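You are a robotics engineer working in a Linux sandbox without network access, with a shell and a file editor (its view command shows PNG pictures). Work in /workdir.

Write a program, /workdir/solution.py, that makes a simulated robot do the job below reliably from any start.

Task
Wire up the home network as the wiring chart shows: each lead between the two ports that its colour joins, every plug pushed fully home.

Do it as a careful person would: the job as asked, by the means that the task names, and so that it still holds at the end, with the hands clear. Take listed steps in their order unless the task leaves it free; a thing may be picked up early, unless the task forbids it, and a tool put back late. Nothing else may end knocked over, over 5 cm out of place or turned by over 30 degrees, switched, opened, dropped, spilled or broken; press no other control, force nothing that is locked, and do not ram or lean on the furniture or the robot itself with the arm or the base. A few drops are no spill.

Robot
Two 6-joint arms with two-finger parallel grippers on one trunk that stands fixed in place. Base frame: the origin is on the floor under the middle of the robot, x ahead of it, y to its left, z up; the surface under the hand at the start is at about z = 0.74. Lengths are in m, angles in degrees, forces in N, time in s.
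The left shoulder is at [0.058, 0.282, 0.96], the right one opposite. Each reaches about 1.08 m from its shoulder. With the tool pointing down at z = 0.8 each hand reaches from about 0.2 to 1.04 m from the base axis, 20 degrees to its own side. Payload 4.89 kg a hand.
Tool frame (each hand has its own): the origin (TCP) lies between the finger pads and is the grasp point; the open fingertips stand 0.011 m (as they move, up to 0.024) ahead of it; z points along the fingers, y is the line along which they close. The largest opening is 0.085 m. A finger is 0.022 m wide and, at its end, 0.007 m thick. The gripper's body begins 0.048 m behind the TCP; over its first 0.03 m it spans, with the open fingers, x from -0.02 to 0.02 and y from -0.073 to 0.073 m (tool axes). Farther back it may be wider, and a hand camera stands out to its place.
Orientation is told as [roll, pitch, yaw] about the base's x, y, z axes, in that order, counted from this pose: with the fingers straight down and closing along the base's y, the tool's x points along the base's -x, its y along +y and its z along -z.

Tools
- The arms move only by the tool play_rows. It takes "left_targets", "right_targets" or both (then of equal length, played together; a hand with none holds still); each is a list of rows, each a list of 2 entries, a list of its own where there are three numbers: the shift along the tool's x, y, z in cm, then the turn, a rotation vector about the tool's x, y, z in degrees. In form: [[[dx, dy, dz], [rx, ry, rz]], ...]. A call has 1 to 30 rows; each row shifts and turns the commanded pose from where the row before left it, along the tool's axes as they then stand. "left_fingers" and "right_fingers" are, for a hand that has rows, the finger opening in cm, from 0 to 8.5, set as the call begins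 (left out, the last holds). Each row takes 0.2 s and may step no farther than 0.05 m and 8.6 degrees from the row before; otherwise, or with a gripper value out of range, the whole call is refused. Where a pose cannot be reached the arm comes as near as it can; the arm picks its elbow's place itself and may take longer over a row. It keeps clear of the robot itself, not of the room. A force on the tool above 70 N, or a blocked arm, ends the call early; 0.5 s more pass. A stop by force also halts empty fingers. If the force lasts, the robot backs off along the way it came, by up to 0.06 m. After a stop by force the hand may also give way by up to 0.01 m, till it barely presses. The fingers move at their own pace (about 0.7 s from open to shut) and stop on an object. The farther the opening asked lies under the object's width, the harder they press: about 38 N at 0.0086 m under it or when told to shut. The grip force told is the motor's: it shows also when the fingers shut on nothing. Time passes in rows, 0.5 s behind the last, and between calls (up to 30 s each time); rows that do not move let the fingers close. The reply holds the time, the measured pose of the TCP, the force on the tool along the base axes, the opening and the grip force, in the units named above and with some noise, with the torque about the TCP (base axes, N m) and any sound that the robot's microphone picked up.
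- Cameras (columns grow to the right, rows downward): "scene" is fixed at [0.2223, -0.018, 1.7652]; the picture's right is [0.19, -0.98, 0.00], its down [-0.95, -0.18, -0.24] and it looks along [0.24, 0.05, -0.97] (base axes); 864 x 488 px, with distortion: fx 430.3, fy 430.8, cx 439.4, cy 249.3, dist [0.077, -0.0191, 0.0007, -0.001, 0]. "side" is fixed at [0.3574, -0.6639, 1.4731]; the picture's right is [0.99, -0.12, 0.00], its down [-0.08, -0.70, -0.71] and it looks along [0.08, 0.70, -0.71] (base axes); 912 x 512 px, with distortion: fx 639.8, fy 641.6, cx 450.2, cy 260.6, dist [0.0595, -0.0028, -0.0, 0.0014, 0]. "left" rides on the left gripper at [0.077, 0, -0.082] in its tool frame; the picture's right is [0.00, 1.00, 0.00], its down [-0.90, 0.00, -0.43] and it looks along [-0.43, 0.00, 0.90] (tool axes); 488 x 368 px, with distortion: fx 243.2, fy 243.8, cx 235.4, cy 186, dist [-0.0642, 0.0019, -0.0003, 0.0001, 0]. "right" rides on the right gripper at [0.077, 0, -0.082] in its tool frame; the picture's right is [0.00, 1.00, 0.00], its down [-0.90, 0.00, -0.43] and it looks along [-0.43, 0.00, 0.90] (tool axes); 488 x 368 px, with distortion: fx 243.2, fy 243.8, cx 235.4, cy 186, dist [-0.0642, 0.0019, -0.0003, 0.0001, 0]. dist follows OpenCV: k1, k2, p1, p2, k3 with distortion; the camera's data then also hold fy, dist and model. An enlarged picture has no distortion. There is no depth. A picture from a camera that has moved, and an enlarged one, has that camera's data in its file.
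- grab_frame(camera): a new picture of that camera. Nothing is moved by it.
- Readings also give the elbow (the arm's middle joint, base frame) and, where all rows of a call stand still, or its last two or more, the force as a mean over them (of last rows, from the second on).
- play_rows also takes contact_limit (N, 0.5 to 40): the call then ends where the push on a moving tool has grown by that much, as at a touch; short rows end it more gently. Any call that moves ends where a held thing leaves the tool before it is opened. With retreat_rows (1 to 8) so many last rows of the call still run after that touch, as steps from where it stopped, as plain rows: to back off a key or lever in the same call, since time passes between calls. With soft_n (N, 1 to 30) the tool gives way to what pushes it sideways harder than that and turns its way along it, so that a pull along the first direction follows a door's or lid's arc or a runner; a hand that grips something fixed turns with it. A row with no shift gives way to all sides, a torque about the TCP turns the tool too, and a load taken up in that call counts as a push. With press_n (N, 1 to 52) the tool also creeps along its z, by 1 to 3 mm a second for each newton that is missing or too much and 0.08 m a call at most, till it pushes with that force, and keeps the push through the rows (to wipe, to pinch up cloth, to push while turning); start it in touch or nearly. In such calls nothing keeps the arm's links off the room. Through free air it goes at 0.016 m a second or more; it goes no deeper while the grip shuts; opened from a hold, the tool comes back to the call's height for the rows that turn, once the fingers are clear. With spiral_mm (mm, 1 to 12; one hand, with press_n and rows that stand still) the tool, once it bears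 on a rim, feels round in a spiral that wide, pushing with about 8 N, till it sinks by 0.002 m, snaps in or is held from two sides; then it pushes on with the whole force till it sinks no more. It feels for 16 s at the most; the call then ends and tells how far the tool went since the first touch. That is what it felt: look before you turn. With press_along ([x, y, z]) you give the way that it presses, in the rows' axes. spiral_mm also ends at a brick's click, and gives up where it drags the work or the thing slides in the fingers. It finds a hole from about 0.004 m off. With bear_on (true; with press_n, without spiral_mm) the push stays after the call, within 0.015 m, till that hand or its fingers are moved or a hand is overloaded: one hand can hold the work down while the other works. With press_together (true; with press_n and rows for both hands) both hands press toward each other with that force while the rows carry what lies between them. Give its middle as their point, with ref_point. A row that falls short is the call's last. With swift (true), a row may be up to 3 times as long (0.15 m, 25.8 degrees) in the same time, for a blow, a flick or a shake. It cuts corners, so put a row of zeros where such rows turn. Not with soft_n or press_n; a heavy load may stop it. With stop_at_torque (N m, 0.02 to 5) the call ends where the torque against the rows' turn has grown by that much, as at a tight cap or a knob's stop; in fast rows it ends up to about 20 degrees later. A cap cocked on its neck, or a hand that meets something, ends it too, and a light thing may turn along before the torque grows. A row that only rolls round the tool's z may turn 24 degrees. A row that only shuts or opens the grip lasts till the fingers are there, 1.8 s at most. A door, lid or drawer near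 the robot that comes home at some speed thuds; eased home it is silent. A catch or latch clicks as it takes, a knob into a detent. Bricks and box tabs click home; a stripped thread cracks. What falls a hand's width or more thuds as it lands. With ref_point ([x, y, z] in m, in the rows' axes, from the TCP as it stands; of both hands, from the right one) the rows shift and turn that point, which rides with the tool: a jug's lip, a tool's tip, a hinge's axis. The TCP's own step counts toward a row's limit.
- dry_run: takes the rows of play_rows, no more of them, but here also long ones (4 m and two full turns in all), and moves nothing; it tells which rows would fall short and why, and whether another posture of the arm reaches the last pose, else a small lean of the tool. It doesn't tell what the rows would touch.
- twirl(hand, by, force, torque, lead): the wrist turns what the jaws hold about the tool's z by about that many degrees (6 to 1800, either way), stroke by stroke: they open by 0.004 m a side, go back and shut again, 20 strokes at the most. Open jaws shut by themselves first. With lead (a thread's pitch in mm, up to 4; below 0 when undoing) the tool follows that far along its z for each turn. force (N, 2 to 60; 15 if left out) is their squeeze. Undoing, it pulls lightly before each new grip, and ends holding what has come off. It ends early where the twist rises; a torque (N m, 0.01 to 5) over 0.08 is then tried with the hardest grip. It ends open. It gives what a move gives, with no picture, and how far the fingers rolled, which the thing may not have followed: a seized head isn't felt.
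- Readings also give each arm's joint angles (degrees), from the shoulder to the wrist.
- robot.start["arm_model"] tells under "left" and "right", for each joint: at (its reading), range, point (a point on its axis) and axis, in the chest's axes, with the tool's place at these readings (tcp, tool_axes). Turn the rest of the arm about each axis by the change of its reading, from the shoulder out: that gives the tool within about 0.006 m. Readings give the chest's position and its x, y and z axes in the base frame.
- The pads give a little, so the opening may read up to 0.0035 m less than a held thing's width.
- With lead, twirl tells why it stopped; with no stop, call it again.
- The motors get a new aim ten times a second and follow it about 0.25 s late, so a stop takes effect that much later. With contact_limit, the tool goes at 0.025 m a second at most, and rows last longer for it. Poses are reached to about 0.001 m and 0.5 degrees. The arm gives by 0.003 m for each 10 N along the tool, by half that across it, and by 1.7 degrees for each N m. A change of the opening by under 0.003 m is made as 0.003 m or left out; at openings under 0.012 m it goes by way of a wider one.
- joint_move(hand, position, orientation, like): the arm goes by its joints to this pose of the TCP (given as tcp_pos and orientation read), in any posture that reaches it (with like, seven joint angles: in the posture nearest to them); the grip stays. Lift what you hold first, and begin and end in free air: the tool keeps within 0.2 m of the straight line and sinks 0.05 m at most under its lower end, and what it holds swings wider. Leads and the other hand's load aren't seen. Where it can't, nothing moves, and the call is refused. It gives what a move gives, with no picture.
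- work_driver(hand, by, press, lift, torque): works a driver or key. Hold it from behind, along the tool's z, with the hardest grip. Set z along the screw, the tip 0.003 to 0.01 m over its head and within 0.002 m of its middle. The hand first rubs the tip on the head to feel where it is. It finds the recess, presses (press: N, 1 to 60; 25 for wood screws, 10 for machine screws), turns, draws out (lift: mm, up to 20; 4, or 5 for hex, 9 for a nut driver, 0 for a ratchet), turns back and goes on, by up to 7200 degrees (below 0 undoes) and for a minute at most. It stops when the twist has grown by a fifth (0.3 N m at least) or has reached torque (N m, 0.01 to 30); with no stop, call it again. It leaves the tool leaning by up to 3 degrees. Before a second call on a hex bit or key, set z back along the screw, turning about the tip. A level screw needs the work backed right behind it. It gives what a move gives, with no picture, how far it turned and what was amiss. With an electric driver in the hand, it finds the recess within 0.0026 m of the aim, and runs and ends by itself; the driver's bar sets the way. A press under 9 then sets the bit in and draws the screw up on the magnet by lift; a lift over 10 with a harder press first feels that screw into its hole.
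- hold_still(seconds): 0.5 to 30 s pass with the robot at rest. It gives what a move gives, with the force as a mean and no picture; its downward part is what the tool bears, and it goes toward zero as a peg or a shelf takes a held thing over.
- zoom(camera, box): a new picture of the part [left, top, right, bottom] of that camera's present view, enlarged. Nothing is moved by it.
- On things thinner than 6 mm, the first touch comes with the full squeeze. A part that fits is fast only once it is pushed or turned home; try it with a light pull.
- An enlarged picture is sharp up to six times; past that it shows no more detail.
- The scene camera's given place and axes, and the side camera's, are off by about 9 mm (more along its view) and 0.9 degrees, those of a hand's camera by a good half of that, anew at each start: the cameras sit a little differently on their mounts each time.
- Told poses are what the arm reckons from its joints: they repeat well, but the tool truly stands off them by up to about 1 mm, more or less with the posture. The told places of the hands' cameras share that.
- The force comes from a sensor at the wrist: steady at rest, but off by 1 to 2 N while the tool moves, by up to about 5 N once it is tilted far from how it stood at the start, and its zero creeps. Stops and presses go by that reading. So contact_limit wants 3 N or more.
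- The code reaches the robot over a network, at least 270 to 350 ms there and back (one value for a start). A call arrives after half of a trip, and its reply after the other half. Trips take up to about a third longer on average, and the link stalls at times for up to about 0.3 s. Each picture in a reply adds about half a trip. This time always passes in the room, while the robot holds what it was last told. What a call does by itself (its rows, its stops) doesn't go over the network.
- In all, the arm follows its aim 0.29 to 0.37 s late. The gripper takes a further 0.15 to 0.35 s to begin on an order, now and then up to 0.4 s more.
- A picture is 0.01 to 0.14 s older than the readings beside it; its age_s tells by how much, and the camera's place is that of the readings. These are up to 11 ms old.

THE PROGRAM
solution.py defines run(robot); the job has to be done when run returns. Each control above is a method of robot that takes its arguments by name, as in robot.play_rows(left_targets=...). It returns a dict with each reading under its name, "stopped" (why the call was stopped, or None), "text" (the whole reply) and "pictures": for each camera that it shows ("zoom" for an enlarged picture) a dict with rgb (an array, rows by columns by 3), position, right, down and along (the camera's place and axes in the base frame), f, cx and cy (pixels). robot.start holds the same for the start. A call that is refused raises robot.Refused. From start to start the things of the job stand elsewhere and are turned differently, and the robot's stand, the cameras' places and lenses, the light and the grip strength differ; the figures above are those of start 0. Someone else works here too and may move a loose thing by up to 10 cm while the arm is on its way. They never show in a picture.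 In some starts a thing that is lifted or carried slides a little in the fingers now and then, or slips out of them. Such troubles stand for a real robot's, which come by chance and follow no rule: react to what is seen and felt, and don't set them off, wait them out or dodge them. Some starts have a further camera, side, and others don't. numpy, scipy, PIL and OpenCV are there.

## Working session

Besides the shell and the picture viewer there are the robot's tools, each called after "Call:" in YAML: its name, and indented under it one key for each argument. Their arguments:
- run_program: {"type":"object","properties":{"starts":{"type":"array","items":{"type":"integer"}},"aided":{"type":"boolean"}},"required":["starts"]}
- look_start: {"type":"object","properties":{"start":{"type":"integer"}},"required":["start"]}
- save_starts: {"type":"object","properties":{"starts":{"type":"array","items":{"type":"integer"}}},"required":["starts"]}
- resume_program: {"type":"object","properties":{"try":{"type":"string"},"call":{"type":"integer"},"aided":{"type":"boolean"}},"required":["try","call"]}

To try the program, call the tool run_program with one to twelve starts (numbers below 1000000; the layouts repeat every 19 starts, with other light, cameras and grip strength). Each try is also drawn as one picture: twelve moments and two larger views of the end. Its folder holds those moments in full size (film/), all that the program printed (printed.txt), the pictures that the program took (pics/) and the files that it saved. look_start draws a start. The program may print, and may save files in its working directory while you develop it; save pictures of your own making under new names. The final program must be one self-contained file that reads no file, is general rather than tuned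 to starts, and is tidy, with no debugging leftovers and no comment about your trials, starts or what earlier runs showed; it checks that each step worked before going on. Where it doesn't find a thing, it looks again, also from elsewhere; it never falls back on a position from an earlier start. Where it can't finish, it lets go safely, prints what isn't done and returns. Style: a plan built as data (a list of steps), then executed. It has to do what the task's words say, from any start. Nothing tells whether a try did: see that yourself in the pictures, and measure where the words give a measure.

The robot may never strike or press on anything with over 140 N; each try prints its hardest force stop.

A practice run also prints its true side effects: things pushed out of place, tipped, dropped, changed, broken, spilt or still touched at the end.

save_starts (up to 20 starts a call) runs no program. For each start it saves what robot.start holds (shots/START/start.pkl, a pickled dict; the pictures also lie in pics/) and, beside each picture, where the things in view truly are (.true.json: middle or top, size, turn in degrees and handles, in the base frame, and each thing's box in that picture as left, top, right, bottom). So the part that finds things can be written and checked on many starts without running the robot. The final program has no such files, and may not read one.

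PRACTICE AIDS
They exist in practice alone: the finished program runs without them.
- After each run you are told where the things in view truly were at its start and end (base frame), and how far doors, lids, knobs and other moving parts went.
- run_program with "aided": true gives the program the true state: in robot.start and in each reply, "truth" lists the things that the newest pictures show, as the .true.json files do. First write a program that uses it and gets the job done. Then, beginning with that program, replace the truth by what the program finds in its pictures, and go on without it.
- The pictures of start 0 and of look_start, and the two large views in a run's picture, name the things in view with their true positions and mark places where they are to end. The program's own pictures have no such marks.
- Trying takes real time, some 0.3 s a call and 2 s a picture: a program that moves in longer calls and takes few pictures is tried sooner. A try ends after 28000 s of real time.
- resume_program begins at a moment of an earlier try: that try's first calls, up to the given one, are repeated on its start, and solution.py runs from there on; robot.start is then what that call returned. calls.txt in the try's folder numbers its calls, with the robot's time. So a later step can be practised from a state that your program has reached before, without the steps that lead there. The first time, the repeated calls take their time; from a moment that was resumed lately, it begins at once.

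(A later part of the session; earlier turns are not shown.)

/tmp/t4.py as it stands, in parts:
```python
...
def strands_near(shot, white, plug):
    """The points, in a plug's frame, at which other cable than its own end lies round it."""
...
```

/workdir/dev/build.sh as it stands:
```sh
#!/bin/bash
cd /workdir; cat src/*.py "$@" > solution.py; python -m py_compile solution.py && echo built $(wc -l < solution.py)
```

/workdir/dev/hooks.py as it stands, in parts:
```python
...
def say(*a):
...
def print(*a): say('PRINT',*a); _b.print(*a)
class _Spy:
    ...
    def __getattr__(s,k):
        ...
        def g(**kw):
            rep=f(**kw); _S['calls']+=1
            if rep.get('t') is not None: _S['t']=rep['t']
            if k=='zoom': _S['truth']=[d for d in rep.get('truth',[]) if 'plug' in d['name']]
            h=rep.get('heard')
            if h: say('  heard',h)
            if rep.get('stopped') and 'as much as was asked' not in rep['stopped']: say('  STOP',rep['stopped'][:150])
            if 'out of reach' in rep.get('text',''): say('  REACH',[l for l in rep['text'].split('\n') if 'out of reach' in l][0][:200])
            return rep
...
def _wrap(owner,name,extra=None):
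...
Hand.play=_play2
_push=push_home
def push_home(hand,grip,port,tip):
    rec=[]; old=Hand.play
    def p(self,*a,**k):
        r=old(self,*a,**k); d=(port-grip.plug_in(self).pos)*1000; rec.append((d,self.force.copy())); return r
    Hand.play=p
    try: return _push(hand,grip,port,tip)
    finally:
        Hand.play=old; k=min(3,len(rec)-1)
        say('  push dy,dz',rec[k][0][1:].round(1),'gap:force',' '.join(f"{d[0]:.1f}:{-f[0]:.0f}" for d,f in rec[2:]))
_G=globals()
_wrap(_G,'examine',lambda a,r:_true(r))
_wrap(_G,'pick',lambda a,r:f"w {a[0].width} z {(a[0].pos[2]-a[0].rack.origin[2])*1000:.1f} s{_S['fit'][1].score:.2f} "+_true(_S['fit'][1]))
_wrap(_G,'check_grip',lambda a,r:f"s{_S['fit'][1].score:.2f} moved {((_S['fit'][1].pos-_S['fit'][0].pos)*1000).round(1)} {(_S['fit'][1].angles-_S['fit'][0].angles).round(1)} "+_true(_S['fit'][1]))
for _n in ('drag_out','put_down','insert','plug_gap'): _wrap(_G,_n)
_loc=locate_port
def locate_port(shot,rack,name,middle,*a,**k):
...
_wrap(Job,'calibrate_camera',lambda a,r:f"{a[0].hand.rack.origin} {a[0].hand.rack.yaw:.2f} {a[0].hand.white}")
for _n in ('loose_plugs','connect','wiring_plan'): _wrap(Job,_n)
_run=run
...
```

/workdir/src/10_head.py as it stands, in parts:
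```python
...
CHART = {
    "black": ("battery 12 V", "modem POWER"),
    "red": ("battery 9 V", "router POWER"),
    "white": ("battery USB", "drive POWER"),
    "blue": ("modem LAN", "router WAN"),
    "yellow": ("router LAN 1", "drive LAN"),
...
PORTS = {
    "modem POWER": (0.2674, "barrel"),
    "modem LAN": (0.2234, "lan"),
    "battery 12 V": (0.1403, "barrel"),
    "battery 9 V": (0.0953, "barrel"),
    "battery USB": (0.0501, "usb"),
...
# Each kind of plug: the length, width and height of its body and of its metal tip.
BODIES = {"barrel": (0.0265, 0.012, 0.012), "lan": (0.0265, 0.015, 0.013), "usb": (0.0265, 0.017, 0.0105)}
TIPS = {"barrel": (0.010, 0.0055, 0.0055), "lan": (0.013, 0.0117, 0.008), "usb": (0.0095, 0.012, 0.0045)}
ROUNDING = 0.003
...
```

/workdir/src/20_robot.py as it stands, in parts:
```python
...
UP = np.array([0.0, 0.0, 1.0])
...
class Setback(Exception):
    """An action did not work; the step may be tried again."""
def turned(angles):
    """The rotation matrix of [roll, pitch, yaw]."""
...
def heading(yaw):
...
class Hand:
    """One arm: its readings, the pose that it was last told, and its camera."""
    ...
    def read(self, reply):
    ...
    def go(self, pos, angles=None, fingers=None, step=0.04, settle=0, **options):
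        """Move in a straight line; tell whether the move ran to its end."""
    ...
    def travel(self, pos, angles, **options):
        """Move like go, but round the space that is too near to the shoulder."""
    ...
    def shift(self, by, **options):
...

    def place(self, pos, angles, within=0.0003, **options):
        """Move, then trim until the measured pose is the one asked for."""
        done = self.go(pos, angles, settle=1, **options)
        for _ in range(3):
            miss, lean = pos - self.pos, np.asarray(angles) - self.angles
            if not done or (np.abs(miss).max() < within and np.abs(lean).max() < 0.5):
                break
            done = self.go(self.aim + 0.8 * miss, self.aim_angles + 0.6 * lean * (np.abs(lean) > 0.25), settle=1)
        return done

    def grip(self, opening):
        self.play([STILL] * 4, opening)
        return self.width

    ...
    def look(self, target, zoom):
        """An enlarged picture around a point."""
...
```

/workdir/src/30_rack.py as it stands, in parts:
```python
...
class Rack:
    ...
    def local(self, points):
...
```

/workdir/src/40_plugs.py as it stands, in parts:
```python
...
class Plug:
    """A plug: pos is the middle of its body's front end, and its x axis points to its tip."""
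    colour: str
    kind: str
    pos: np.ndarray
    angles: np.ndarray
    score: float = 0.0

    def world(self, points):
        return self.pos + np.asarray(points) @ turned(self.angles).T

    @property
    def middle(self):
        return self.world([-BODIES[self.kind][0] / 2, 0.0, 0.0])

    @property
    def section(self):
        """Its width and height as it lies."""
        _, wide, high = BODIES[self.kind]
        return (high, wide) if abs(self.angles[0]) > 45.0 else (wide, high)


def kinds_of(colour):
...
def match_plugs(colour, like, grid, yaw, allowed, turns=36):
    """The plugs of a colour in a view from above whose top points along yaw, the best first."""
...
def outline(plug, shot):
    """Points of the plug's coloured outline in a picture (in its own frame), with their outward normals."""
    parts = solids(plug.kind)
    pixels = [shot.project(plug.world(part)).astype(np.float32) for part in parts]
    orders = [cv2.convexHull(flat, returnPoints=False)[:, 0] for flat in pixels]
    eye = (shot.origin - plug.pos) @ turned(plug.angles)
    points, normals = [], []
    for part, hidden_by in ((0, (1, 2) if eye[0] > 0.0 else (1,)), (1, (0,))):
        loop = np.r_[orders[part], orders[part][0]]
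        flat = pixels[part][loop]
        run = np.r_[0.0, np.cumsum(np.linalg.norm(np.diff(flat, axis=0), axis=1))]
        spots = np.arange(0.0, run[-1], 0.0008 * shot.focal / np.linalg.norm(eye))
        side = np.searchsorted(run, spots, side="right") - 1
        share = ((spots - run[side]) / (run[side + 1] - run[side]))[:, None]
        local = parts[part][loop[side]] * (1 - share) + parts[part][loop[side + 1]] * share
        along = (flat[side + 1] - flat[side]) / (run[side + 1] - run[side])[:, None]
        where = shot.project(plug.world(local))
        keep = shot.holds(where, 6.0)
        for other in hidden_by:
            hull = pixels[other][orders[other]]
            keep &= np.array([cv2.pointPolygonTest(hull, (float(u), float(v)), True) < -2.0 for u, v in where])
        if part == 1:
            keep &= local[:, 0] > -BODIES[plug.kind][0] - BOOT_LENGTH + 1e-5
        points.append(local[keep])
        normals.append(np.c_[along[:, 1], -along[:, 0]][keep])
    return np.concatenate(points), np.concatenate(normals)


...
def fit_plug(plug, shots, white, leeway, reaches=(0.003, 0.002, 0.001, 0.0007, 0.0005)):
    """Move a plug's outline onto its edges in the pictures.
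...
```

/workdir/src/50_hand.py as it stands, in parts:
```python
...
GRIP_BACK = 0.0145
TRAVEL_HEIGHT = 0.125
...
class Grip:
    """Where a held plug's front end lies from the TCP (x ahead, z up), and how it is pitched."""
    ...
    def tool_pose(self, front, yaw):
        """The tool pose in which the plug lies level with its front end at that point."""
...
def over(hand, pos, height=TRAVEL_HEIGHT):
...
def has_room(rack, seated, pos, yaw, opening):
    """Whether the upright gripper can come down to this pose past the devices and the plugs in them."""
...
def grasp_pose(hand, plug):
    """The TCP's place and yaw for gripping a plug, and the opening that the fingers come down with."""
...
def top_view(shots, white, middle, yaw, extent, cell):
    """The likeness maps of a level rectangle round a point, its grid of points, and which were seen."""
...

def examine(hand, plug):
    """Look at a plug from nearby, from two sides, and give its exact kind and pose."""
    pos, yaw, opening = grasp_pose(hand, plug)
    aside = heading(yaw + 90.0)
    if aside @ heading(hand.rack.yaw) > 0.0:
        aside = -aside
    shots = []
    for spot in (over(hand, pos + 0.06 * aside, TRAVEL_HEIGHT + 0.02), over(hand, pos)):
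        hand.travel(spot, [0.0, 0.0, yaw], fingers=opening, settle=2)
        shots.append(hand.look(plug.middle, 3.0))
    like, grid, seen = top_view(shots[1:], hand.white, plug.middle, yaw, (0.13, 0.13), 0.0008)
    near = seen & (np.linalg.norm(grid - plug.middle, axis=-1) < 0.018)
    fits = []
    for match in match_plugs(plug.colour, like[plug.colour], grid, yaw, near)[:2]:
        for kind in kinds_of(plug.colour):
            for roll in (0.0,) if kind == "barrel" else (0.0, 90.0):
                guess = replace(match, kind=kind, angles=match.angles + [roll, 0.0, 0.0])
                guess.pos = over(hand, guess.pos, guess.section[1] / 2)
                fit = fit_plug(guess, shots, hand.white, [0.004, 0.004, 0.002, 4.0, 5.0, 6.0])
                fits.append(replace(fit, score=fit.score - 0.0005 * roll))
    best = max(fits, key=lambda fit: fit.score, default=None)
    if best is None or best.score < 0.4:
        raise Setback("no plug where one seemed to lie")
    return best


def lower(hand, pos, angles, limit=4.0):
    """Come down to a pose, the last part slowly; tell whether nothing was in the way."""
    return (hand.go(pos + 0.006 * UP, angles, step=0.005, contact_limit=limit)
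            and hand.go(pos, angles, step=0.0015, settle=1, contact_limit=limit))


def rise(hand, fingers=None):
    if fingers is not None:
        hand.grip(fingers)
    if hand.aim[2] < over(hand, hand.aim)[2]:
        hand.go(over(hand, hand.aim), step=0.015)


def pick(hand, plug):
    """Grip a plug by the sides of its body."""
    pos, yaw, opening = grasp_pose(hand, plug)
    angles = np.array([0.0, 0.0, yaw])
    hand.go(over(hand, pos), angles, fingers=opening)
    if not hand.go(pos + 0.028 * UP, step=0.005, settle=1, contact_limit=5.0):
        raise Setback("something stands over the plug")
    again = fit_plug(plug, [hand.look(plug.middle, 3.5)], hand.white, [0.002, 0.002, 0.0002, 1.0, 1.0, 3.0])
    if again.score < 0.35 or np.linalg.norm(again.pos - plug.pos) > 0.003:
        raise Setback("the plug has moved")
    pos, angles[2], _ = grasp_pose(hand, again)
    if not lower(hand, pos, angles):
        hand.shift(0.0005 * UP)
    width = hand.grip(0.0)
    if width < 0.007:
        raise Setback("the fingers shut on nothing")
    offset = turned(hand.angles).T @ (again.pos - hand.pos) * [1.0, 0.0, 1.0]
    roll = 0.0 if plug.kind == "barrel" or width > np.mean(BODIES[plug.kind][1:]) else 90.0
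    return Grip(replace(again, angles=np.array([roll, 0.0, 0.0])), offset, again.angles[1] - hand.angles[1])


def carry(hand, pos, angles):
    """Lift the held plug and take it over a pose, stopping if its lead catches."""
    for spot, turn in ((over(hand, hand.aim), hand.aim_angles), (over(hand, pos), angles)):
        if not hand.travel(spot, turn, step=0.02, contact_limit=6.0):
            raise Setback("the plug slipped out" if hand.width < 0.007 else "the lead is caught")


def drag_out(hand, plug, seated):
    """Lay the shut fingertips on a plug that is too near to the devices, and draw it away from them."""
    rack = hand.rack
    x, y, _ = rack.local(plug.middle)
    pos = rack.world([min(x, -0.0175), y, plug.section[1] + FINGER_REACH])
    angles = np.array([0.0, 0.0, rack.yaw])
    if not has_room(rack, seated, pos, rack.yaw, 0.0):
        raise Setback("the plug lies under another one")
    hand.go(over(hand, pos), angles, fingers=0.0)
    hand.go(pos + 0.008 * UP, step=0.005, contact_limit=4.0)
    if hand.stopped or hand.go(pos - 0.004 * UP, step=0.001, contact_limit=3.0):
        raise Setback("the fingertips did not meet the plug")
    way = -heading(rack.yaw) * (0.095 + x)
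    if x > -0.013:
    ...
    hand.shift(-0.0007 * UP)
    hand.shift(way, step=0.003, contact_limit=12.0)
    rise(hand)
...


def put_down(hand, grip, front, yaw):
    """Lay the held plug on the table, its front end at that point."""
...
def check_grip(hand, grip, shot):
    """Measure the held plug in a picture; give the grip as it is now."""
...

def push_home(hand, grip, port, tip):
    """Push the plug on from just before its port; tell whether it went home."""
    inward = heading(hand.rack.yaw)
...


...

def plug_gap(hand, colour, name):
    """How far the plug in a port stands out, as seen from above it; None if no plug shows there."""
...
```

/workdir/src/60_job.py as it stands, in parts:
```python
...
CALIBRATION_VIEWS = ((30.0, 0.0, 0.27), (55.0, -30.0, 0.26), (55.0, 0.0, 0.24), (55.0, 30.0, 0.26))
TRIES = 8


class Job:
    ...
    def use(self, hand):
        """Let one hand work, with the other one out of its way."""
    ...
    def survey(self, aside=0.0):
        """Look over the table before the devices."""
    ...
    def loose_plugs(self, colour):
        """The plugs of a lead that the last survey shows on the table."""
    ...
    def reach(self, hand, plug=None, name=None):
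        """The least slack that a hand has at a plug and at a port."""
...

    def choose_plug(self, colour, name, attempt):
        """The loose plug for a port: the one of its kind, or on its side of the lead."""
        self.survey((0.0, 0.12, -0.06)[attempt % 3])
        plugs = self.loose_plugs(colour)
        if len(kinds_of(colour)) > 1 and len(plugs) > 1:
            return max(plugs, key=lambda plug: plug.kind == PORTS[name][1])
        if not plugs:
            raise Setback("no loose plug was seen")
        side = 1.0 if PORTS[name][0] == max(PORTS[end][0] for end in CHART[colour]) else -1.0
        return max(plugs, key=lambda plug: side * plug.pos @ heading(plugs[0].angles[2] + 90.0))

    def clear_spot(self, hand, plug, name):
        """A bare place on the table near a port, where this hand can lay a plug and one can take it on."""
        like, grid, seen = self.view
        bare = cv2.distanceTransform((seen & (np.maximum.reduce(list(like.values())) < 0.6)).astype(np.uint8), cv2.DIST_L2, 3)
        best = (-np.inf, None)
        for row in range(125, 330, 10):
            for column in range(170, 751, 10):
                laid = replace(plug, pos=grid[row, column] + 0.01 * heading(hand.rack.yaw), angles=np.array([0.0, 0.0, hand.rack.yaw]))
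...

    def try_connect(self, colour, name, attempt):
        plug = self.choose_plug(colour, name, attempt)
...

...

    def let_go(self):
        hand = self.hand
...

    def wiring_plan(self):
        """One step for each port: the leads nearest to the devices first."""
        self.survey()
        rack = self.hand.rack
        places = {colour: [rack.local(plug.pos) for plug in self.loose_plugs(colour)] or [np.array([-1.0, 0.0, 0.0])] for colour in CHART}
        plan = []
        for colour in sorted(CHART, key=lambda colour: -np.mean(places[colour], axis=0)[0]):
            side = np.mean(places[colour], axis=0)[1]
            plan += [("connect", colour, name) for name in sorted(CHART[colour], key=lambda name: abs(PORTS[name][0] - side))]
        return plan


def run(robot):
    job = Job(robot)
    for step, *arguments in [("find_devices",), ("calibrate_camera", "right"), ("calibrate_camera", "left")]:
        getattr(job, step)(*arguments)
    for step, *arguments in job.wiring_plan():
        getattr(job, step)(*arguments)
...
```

View /workdir/view/show.png

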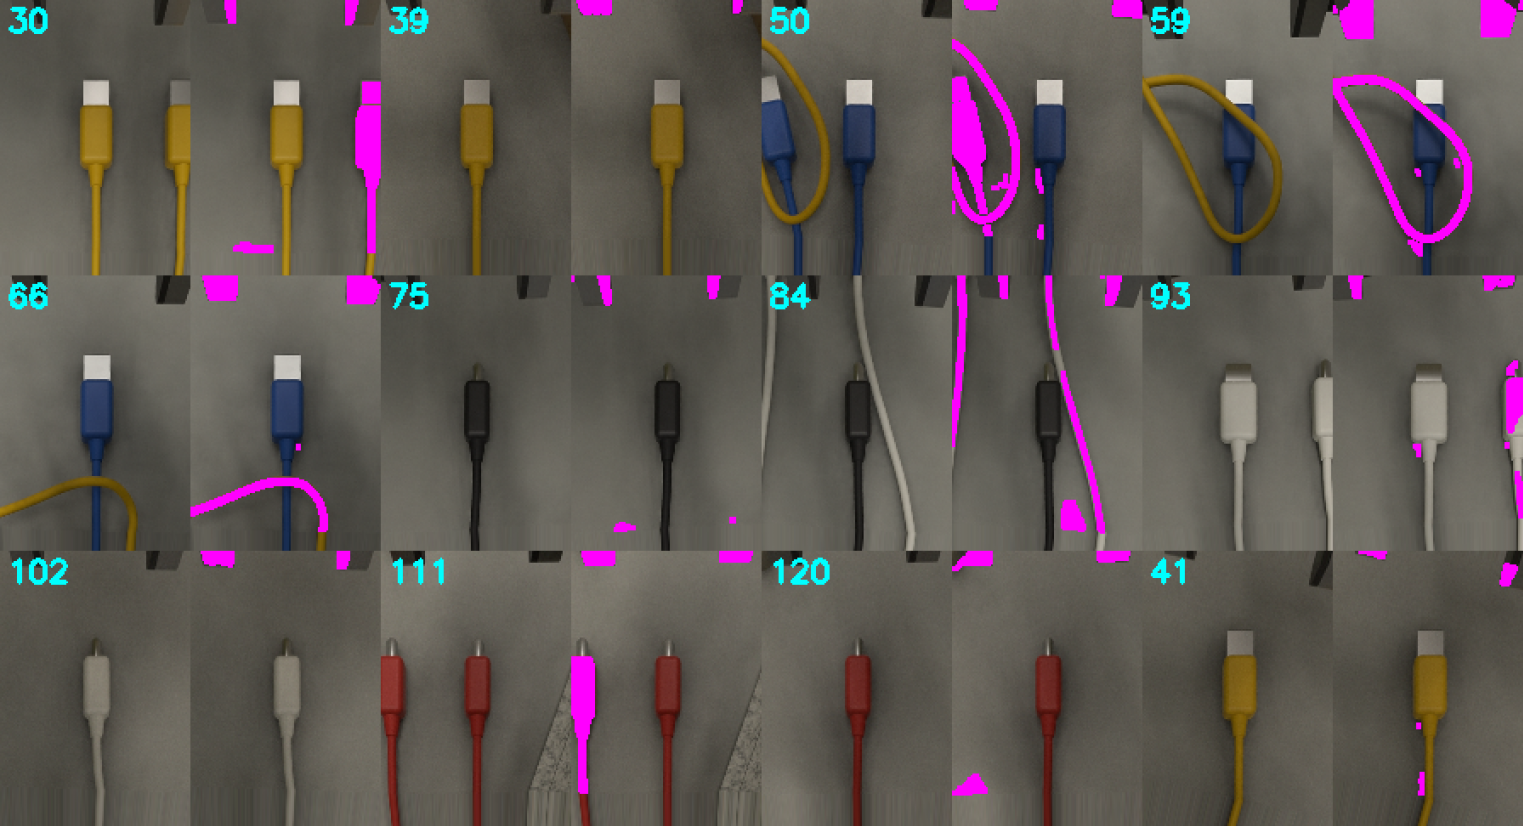

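```bash
cd /workdir; python - <<'E'
s=open('src/50_hand.py').read()
def cut(s,a,b,new):
    i=s.index(a); j=s.index(b,i) if b else len(s)
    return s[:i]+new+s[j:]
s=cut(s,'def examine(','def lower(','''def strands_near(shot, white, plug):
    """The points (x, y in the plug's frame) at which cable other than its own end lies round a plug."""
    like, grid, seen = top_view([shot], white, plug.middle - 0.002 * UP, plug.angles[2], (0.13, 0.09), 0.001)
    x, y, _ = np.moveaxis((grid - plug.pos) @ turned([0.0, 0.0, plug.angles[2]]), -1, 0)
    body = (x < 0.006) & (np.abs(y) < np.where(x > -BODY_LENGTH - 0.004, plug.section[0] / 2 + 0.0025, 0.0055))
    tip = (x > -0.002) & (x < TIPS[plug.kind][0] + 0.007) & (np.abs(y) < TIPS[plug.kind][1] / 2 + 0.003)
    found = np.zeros(x.shape, bool)
    for colour, values in like.items():
        own = (body & (colour == plug.colour)) | (tip & (colour in ("black", "white")))
        mask = cv2.morphologyEx((seen & ~own & (values > 0.6)).astype(np.uint8), cv2.MORPH_OPEN, np.ones((2, 2)))
        _, labels, stats, _ = cv2.connectedComponentsWithStats(mask)
        found |= (mask > 0) & (np.hypot(stats[:, 2], stats[:, 3]) > 22)[labels]
    return np.c_[x[found], y[found]]


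def examine(hand, plug):
    """Look at a plug from nearby, from two sides, and give its exact kind and pose."""
    pos, yaw, opening = grasp_pose(hand, plug)
    aside = heading(yaw + 90.0)
    if aside @ heading(hand.rack.yaw) > 0.0:
        aside = -aside
    shots = []
    for spot in (over(hand, pos + 0.06 * aside, TRAVEL_HEIGHT + 0.02), over(hand, pos)):
        hand.travel(spot, [0.0, 0.0, yaw], fingers=opening, settle=1)
        shots.append(hand.look(plug.middle, 2.8))
    like, grid, seen = top_view(shots[1:], hand.white, plug.middle, yaw, (0.13, 0.13), 0.001)
    near = seen & (np.linalg.norm(grid - plug.middle, axis=-1) < 0.018)
    fits = []
    for match in match_plugs(plug.colour, like[plug.colour], grid, yaw, near)[:2]:
        for kind in kinds_of(plug.colour):
            for roll in (0.0,) if kind == "barrel" else (0.0, 90.0):
                guess = replace(match, kind=kind, angles=match.angles + [roll, 0.0, 0.0])
                guess.pos = over(hand, guess.pos, guess.section[1] / 2)
                fit = fit_plug(guess, shots, hand.white, [0.004, 0.004, 0.002, 4.0, 5.0, 6.0])
                fits.append(replace(fit, score=fit.score - 0.0005 * roll))
        if max(fit.score for fit in fits) > 0.75:
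            break
    best = max(fits, key=lambda fit: fit.score, default=None)
    if best is None or best.score < 0.4:
        raise Setback("no plug where one seemed to lie")
    return replace(best, strands=strands_near(shots[1], hand.white, best))


''')
s=cut(s,'def lower(','def rise(','''def lower(hand, pos, angles):
    """Come down to a pose, the last part slowly; tell whether nothing was in the way."""
    done = (hand.go(pos + 0.006 * UP, angles, step=0.005, contact_limit=4.0)
            and hand.go(pos, angles, step=0.0015, contact_limit=4.0))
    if not done:
        hand.shift(0.0005 * UP)
    return done


''')
s=cut(s,'def pick(','def carry(','''def way_down(hand, plug, seated):
    """Where along a plug the fingers come down clear of other cable, and how far open.

    From behind or ahead of the plug they then spread and push the cable off it.
    """
    pos, yaw, opening = grasp_pose(hand, plug)
    x, y = plug.strands.T
    ways = []
    for along, spread, penalty in ((-GRIP_BACK, opening, 0), (-BODY_LENGTH - 0.016, 0.013, 12), (TIPS[plug.kind][0] + 0.014, 0.0, 20)):
        spot = pos + (along + GRIP_BACK) * heading(plug.angles[2])
        trodden = (np.abs(x - along) < 0.012) & (np.abs(y) < spread / 2 + 0.007)
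        wedged = (np.abs(y) < 0.004) & (x > min(along, -BODY_LENGTH)) & (x < max(along, 0.0)) & (np.abs(x + BODY_LENGTH / 2) > BODY_LENGTH / 2)
        if penalty == 0 or has_room(hand.rack, seated, spot, yaw, opening):
            ways.append((trodden.sum() + 2 * wedged.sum() + penalty, spot, spread))
    return min(ways, key=lambda way: way[0])[1:]


def pick(hand, plug, seated):
    """Grip a plug by the sides of its body, and draw it from under any cable on its tip."""
    pos, yaw, opening = grasp_pose(hand, plug)
    spot, spread = way_down(hand, plug, seated)
    angles = np.array([0.0, 0.0, yaw])
    hand.go(over(hand, spot), angles, fingers=spread)
    lower(hand, spot, angles)
    if hand.pos[2] > pos[2] + 0.0055:
        raise Setback("the fingers came down on something")
    if spread < opening:
        hand.grip(opening)
        hand.go(np.r_[pos[:2], hand.aim[2]], step=0.004, contact_limit=6.0)
    seen = fit_plug(plug, [hand.look(plug.middle, 3.2)], hand.white, [0.003, 0.003, 0.0002, 1.0, 2.0, 5.0])
    if seen.score < 0.35:
        raise Setback("the plug has moved")
    pos = grasp_pose(hand, seen)[0]
    if np.linalg.norm(pos[:2] - hand.pos[:2]) > 0.0025:
        hand.go(np.r_[pos[:2], hand.aim[2]], step=0.003, contact_limit=6.0)
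    width = hand.grip(0.0)
    if width < 0.007:
        raise Setback("the fingers shut on nothing")
    offset = turned(hand.angles).T @ (seen.pos - hand.pos) * [1.0, 0.0, 1.0]
    roll = 0.0 if plug.kind == "barrel" or width > np.mean(BODIES[plug.kind][1:]) else 90.0
    grip = Grip(replace(seen, angles=np.array([roll, 0.0, 0.0])), offset, seen.angles[1] - hand.angles[1])
    x, y = plug.strands.T
    back = hand.aim - 0.022 * heading(yaw) + 0.002 * UP
    if np.any((x > -BODY_LENGTH / 2) & (x < TIPS[plug.kind][0]) & (np.abs(y) < 0.012)) and has_room(hand.rack, seated, back, yaw, width):
        hand.go(back, step=0.004, contact_limit=4.0)
    return grip


''')
s=s.replace('''def drag_out(hand, plug, seated):
    """Lay the shut fingertips on a plug that is too near to the devices, and draw it away from them."""''','''def drag_out(hand, plug, seated, distance):
    """Lay the shut fingertips on a plug, and draw it till it is that far from the devices."""''')
s=s.replace("way = -heading(rack.yaw) * (0.095 + x)","way = -heading(rack.yaw) * max(distance + x, 0.02)")
s=s.replace("hand.shift(way, step=0.003, contact_limit=12.0)","hand.shift(way, step=0.004, contact_limit=12.0)")
s=cut(s,'def push_home(','def plug_gap(','''def push_home(hand, grip, port):
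    """Push the held plug into a port till it goes no farther; tell whether it got home."""
    inward, tip = heading(hand.rack.yaw), TIPS[grip.plug.kind][0]
    idle, snapped, push = hand.force @ inward, False, 0.0
    gap = (port - grip.plug_in(hand).pos) @ inward
    for _ in range(14):
        before, stroke = gap, 0.002 if push > 35.0 else 0.004 if snapped or gap < tip else 0.006
        hand.shift(stroke * inward, step=0.001)
        push, gap = idle - hand.force @ inward, (port - grip.plug_in(hand).pos) @ inward
        snapped = snapped or "snap" in hand.heard or "click" in hand.heard
        jammed = gap > tip - 0.0025 and push > 22.0
        bottomed = snapped and before - gap < 0.2 * stroke and push > 20.0
        if hand.stopped or jammed or bottomed or push > 56.0:
            break
    hand.go(hand.pos, hand.aim_angles)
    return snapped or gap < 0.001


def insert(hand, grip, name):
    """Bring the held plug before a port, line it up by sight and push it home; tell whether that worked."""
    rack = hand.rack
    port, inward, left = rack.port(name), heading(rack.yaw), heading(rack.yaw + 90.0)
    tip = TIPS[grip.plug.kind][0]
    pos, angles = grip.tool_pose(port - (tip + 0.013) * inward, rack.yaw)
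    carry(hand, pos, angles)
    if not hand.go(pos, step=0.005, settle=1, contact_limit=4.0):
        return False
    shot = hand.look(grip.plug_in(hand).world([-0.005, 0.0, 0.0]), 2.7)
    grip = check_grip(hand, grip, shot)
    if grip is None:
        return False
    seen = locate_port(shot, rack, name, port)
    port = port if seen is None else seen
    for across, up in ((0, 0), (0, 1.5), (0, -1.5), (1.2, 0), (-1.2, 0)):
        aim = port + 0.001 * (across * left + (up + 0.3) * UP)
        hand.go(*grip.tool_pose(aim - (tip + 0.006) * inward, rack.yaw), step=0.004)
        for gap in (0.003, 0.001):
            hand.trim(*grip.tool_pose(aim - (tip + gap) * inward, rack.yaw), 0.002 * inward)
        if push_home(hand, grip, port):
            rise(hand, hand.width + 0.012)
            return True
        if hand.width < 0.007:
            raise Setback("the plug slipped out")
    hand.go(pos, angles, step=0.004)
    return False


def press_again(hand, plug, name):
    """Grip a plug that stands in its port, and push it home."""
    pos, angles = plug.world([-GRIP_BACK - 0.002, 0.0, 0.0185]), np.array([0.0, 0.0, hand.rack.yaw])
    hand.go(over(hand, pos), angles, fingers=plug.section[0] + 0.01)
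    if lower(hand, pos, angles) and hand.grip(0.0) > 0.007:
        push_home(hand, Grip(plug, turned(hand.angles).T @ (plug.pos - hand.pos), 0.0), hand.rack.port(name))
    rise(hand, plug.section[0] + 0.012)


''')
s=cut(s,'def plug_gap(',None,'''def plug_in_port(hand, colour, name):
    """Look at a port from above; give the plug that is in it, or None."""
    rack = hand.rack
    home = Plug(colour, PORTS[name][1], rack.port(name), np.array([0.0, 0.0, rack.yaw]))
    for aside in (0.0, 0.04 * hand.sign):
        hand.travel(over(hand, home.world([-0.015, aside, 0.0]), TRAVEL_HEIGHT + 0.02), home.angles, fingers=0.03, settle=1)
        shot = hand.look(home.middle, 4.0)
        for gap in (0.0, 0.004, 0.008):
            fit = fit_plug(replace(home, pos=home.world([-gap, 0.0, 0.0])), [shot], hand.white,
                           [0.002, 0.001, 0.0002, 1.0, 1.0, 2.0], (0.002, 0.001, 0.0007, 0.0005))
            if gap == 0.0 or fit.score > best.score:
                best = fit
            if best.score > 0.75:
                break
        if best.score > 0.4:
            return best
    return None
''')
s=s.replace('BODIES[plug.kind][0]','BODY_LENGTH')
open('src/50_hand.py','w').write(s)

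s=open('src/20_robot.py').read()
s=cut(s,'    def place(','    def grip(','''    def trim(self, pos, angles, lead):
        """Step on by lead towards a pose, taking out what the measured pose is off to the sides."""
        miss = pos - self.pos
        along = lead / np.linalg.norm(lead)
        lean = np.asarray(angles) - self.angles
        self.go(self.aim + miss - 0.3 * (miss - (miss @ along) * along), self.aim_angles + 0.5 * lean * (np.abs(lean) > 0.3), step=0.002)

''')
open('src/20_robot.py','w').write(s)

s=open('src/10_head.py').read()
s=s.replace('''BODIES = {"barrel": (0.0265, 0.012, 0.012), "lan": (0.0265, 0.015, 0.013), "usb": (0.0265, 0.017, 0.0105)}''','''BODY_LENGTH = 0.0265
BODIES = {"barrel": (BODY_LENGTH, 0.012, 0.012), "lan": (BODY_LENGTH, 0.015, 0.013), "usb": (BODY_LENGTH, 0.017, 0.010)}''').replace('"lan": (0.013, 0.0117','"lan": (0.012, 0.0117').replace('"usb": (0.0095,','"usb": (0.009,')
open('src/10_head.py','w').write(s)
s=open('src/40_plugs.py').read()
s=s.replace('''    score: float = 0.0
''','''    score: float = 0.0
    strands: np.ndarray = None
''')
for k in ('self.kind','plug.kind','kind'): s=s.replace(f'BODIES[{k}][0]','BODY_LENGTH')
open('src/40_plugs.py','w').write(s)

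s=open('src/60_job.py').read()
s=cut(s,'    def choose_plug(','    def clear_spot(','''    def choose_plug(self, colour, name, attempt):
        """The loose plug for a port: one of its kind, the nearest to it and to the devices."""
        self.survey((0.0, 0.12, -0.06)[attempt % 3])
        rack = self.hand.rack
        plugs = self.loose_plugs(colour)
        if not plugs:
            raise Setback("no loose plug was seen")
        return min(plugs, key=lambda plug: (plug.kind != PORTS[name][1],
                                            np.linalg.norm(plug.pos - rack.port(name)) - 2.0 * rack.local(plug.pos)[0]))

    def hand_for(self, plug=None, name=None):
        """Take the hand that best reaches a plug and a port, or else the plug; the working one if it does well."""
        def merit(hand):
            both = self.reach(hand, plug, name)
            return both > 0.04 and hand is self.hand, max(both, 0.01), self.reach(hand, plug) if plug else both
        return self.use(max(self.hands.values(), key=merit))

''')
s=cut(s,'    def try_connect(','    def let_go(','''    def draw_out(self, colour):
        """Draw a lead's plugs away from the devices, the outer one first, to make room for the gripper."""
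        self.survey()
        plugs = sorted(self.loose_plugs(colour), key=self.clearance, reverse=True)
        if plugs and self.clearance(plugs[-1]) < ROOM:
            for plug, distance in zip(plugs, (ROOM + 0.06, ROOM + 0.02)[-len(plugs):]):
                hand = self.hand_for(plug)
                for _ in range(3):
                    if self.clearance(plug) < distance - 0.02:
                        plug = examine(hand, plug)
                        plug = drag_out(hand, plug, self.seated, distance)

    def clearance(self, plug):
        return -self.hand.rack.local(plug.middle)[0]

    def plug_in(self, colour, name, attempt):
        """Fetch a loose plug and push it into a port; lay it down again where it needs a new grip for that."""
        plug = self.choose_plug(colour, name, attempt)
        hand = self.hand_for(plug, name)
        plug = examine(hand, plug)
        for _ in range(3):
            if has_room(hand.rack, self.seated, *grasp_pose(hand, plug)):
                break
            plug = examine(hand, drag_out(hand, plug, self.seated, ROOM + 0.03))
        else:
            raise Setback("there is no room to grip the plug")
        grip = pick(hand, plug, self.seated)
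        fit = plug.kind == PORTS[name][1] and abs(hand.width - BODIES[plug.kind][1]) < 0.0009
        if not (fit and self.reach(hand, name=name) > 0.005 and insert(hand, grip, name)):
            spot = self.clear_spot(hand, plug, name)
            put_down(hand, grip, spot.pos, spot.angles[2])
            raise Setback("the plug was laid down for a new grip")

    def secure(self, colour, name):
        """Look whether a port has its plug fully home, and push it again if it stands out."""
        self.seated.discard(name)
        hand = self.hand_for(name=name)
        for _ in range(3):
            plug = plug_in_port(hand, colour, name)
            if plug is None:
                raise Setback("the port is empty")
            if hand.rack.local(plug.pos)[0] > -0.0008:
                self.seated.add(name)
                return
            press_again(hand, plug, name)
        raise Setback("the plug does not go home")

    def connect(self, colour, name):
        for attempt in range(TRIES):
            try:
                self.plug_in(colour, name, attempt)
                self.secure(colour, name)
                return
            except Setback as setback:
                print(f"{colour} lead, {name}: {setback}")
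                self.let_go()

    def check(self, colour, name):
        try:
            self.secure(colour, name)
        except Setback:
            self.connect(colour, name)

''')
s=cut(s,'    def wiring_plan(','def run(','''    def wiring_plan(self):
        """The steps of the wiring: the leads nearest to the devices first, and of each its inner plug first."""
        self.survey()
        plugs = {colour: sorted(self.loose_plugs(colour), key=self.clearance) for colour in CHART}
        order = sorted(CHART, key=lambda colour: self.clearance(plugs[colour][0]) if plugs[colour] else math.inf)
        plan = [("draw_out", colour) for colour in order[::-1] if plugs[colour] and self.clearance(plugs[colour][0]) < ROOM]
        for colour in order:
            names = list(CHART[colour])
            for inner in plugs[colour][:1]:
                points = heading(inner.angles[2] - self.hand.rack.yaw)[1]
                names.sort(key=lambda name: (PORTS[name][1] != inner.kind, points * PORTS[name][0]))
            plan += [("connect", colour, name) for name in names]
        ends = sorted(((colour, name) for colour in CHART for name in CHART[colour]), key=lambda end: PORTS[end[1]][0])
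        return plan + [("check", *end) for end in ends]


''')
s=s.replace("TRIES = 8","TRIES = 8\nROOM = 0.075")
open('src/60_job.py','w').write(s)

s=open('dev/hooks.py').read()
s=cut(s,'_push=push_home','_G=globals()','''_push=push_home
def push_home(hand,grip,port):
    rec=[((port-grip.plug_in(hand).pos)*1000,hand.force.copy())]; old=Hand.play
    def p(self,*a,**k):
        r=old(self,*a,**k); d=(port-grip.plug_in(self).pos)*1000; rec.append((d,self.force.copy())); return r
    Hand.play=p
    try: return _push(hand,grip,port)
    finally:
        Hand.play=old
        say('  push dy,dz',rec[0][0][1:].round(1),rec[-1][0][1:].round(1),'gap:force',' '.join(f"{d[0]:.1f}:{-f[0]:.0f}" for d,f in rec))
_way=way_down
def way_down(hand,plug,seated):
    r=_way(hand,plug,seated)
    if r[1]<0.02: say('  plough',r[1])
    return r
''')
s=s.replace("'insert','plug_gap'): _wrap(_G,_n)","'insert','press_again'): _wrap(_G,_n)\n_wrap(_G,'plug_in_port',lambda a,r:'' if r is None else f'gap {-1000*a[0].rack.local(r.pos)[0]:.1f}')")
s=s.replace("('loose_plugs','connect','wiring_plan')","('loose_plugs','wiring_plan')")
s=s.replace("            if h: say('  heard',h)","            if h and str(h)!='snap': say('  heard',h)")
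open('dev/hooks.py','w').write(s)
E
dev/build.sh dev/hooks.py
```

```text
built 1203
```

Call:
run_program:
  starts: [0,9,11]
  aided: true

```text
start 0: the program crashed; ended at 183 s after 95 calls; force stops 0; side effects: none; picture: runs/010_start0/film.png
truly, at the start (base frame, m): black lead middle [0.382, 0.101, 0.742]; black plug middle [0.42, 0.237, 0.746], turned -24.0 degrees; black plug middle [0.456, 0.221, 0.746], turned -24.0 degrees; red lead middle [0.402, -0.049, 0.744]; red plug middle [0.347, -0.18, 0.746], turned 163.0 degrees; red plug middle [0.383, -0.187, 0.746], turned 170.0 degrees; white lead middle [0.273, 0.115, 0.742]; white plug middle [0.302, 0.253, 0.745], turned -20.0 degrees; white plug middle [0.34, 0.239, 0.746], turned -20.0 degrees; blue lead middle [0.454, -0.152, 0.742]; blue plug middle [0.518, -0.28, 0.746], turned -146.0 degrees; blue plug middle [0.551, -0.256, 0.746], turned -146.0 degrees; yellow lead middle [0.568, 0.095, 0.742]; yellow plug middle [0.561, 0.234, 0.746], turned 4.0 degrees; yellow plug middle [0.601, 0.236, 0.746], turned 4.0 degrees; wiring chart middle [0.839, 0.015, 0.948], turned -90.0 degrees
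truly, at the end (base frame, m): black lead middle [0.382, 0.101, 0.742]; black plug middle [0.42, 0.237, 0.746], turned -24.0 degrees; black plug middle [0.456, 0.221, 0.746], turned -24.0 degrees; red lead middle [0.402, -0.049, 0.744]; red plug middle [0.347, -0.18, 0.746], turned 163.0 degrees; red plug middle [0.383, -0.187, 0.746], turned 170.0 degrees; white lead middle [0.273, 0.115, 0.742]; white plug middle [0.302, 0.253, 0.745], turned -20.0 degrees; white plug middle [0.34, 0.239, 0.746], turned -20.0 degrees; blue lead middle [0.444, -0.148, 0.742]; blue plug middle [0.49, -0.288, 0.746], turned -157.0 degrees; blue plug middle [0.524, -0.261, 0.746], turned -155.0 degrees; yellow lead middle [0.564, 0.095, 0.742]; yellow plug middle [0.532, 0.234, 0.746], turned 14.0 degrees; yellow plug middle [0.601, 0.236, 0.746], turned 4.0 degrees; wiring chart middle [0.839, 0.015, 0.948], turned -90.0 degrees
Traceback (most recent call last):
  File "solution.py", line 1200, in run
    try: _run(_Spy(robot))
         ~~~~^^^^^^^^^^^^^
  File "solution.py", line 1097, in run
    getattr(job, step)(*arguments)
    ~~~~~~~~~~~~~~~~~~^^^^^^^^^^^^
  File "solution.py", line 1016, in draw_out
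    plug = drag_out(hand, plug, self.seated, distance)
  File "solution.py", line 1141, in g
    try: r=f(*a,**k)
           ~^^^^^^^^
  File "solution.py", line 779, in drag_out
    raise Setback("the plug lies under another one")
<run_path>.Setback: the plug lies under another one

start 9: the program ran to its end; ended at 891 s after 421 calls; force stops 0; side effects: none; picture: runs/010_start9/film.png
truly, at the start (base frame, m): black lead middle [0.499, 0.079, 0.742]; black plug middle [0.418, 0.195, 0.746], turned 27.0 degrees; black plug middle [0.454, 0.213, 0.746], turned 27.0 degrees; red lead middle [0.468, -0.078, 0.743]; red plug middle [0.444, -0.217, 0.746], turned 178.0 degrees; red plug middle [0.484, -0.219, 0.746], turned 178.0 degrees; white lead middle [0.374, -0.009, 0.742]; white plug middle [0.297, 0.11, 0.745], turned 25.0 degrees; white plug middle [0.333, 0.127, 0.746], turned 25.0 degrees; blue lead middle [0.445, -0.162, 0.767]; blue plug middle [0.461, -0.293, 0.746], turned -165.0 degrees; blue plug middle [0.5, -0.283, 0.746], turned -166.0 degrees; yellow lead middle [0.596, 0.089, 0.788]; yellow plug middle [0.531, 0.192, 0.746], turned 23.0 degrees; yellow plug middle [0.568, 0.207, 0.746], turned 23.0 degrees; wiring chart middle [0.834, -0.038, 0.948], turned -91.0 degrees
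truly, at the end (base frame, m): black lead middle [0.459, 0.159, 0.765]; black plug middle [0.595, 0.227, 0.786], turned -90.0 degrees; black plug middle [0.594, 0.1, 0.785], turned -90.0 degrees; red lead middle [0.471, 0.013, 0.764]; red plug middle [0.595, -0.065, 0.786], turned -91.0 degrees; red plug middle [0.595, 0.055, 0.786], turned -89.0 degrees; white lead middle [0.49, -0.133, 0.785]; white plug middle [0.594, 0.01, 0.786], turned 90.0 degrees; white plug middle [0.595, -0.27, 0.786], turned -90.0 degrees; blue lead middle [0.489, 0.037, 0.769]; blue plug middle [0.596, -0.108, 0.786], turned -90.0 degrees; blue plug middle [0.596, 0.183, 0.786], turned -88.0 degrees; yellow lead middle [0.527, -0.191, 0.757]; yellow plug middle [0.596, -0.152, 0.786], turned -90.0 degrees; yellow plug middle [0.596, -0.312, 0.786], turned -92.0 degrees

start 11: the program crashed; ended at 192 s after 97 calls; force stops 0; side effects: none; picture: runs/010_start11/film.png
truly, at the start (base frame, m): black lead middle [0.57, 0.132, 0.742]; black plug middle [0.574, 0.273, 0.746], turned -10.0 degrees; black plug middle [0.613, 0.266, 0.746], turned -10.0 degrees; red lead middle [0.432, -0.071, 0.742]; red plug middle [0.38, -0.203, 0.746], turned 167.0 degrees; red plug middle [0.419, -0.212, 0.746], turned 167.0 degrees; white lead middle [0.367, 0.208, 0.742]; white plug middle [0.354, 0.349, 0.745], turned -3.0 degrees; white plug middle [0.394, 0.347, 0.746], turned -3.0 degrees; blue lead middle [0.63, -0.079, 0.742]; blue plug middle [0.601, -0.209, 0.746], turned 158.0 degrees; blue plug middle [0.638, -0.224, 0.746], turned 158.0 degrees; yellow lead middle [0.461, 0.225, 0.742]; yellow plug middle [0.505, 0.361, 0.746], turned -26.0 degrees; yellow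 plug middle [0.541, 0.344, 0.746], turned -26.0 degrees; spacer middle [0.398, -0.291, 0.746], turned 90.0 degrees
truly, at the end (base frame, m): black lead middle [0.559, 0.131, 0.742]; black plug middle [0.538, 0.274, 0.746], turned 2.0 degrees; black plug middle [0.579, 0.268, 0.746], turned 2.0 degrees; red lead middle [0.432, -0.071, 0.742]; red plug middle [0.38, -0.203, 0.746], turned 167.0 degrees; red plug middle [0.419, -0.212, 0.746], turned 167.0 degrees; white lead middle [0.367, 0.208, 0.742]; white plug middle [0.354, 0.349, 0.745], turned -3.0 degrees; white plug middle [0.394, 0.347, 0.746], turned -3.0 degrees; blue lead middle [0.618, -0.081, 0.742]; blue plug middle [0.542, -0.207, 0.746], turned 143.0 degrees; blue plug middle [0.638, -0.224, 0.746], turned 158.0 degrees; yellow lead middle [0.461, 0.225, 0.742]; yellow plug middle [0.505, 0.361, 0.746], turned -26.0 degrees; yellow plug middle [0.541, 0.344, 0.746], turned -26.0 degrees; main board middle [0.573, -0.375, 0.769], turned -90.0 degrees
Traceback (most recent call last):
  File "solution.py", line 1200, in run
    try: _run(_Spy(robot))
         ~~~~^^^^^^^^^^^^^
  File "solution.py", line 1097, in run
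    getattr(job, step)(*arguments)
    ~~~~~~~~~~~~~~~~~~^^^^^^^^^^^^
  File "solution.py", line 1016, in draw_out
    plug = drag_out(hand, plug, self.seated, distance)
  File "solution.py", line 1141, in g
    try: r=f(*a,**k)
           ~^^^^^^^^
  File "solution.py", line 779, in drag_out
    raise Setback("the plug lies under another one")
<run_path>.Setback: the plug lies under another one
```

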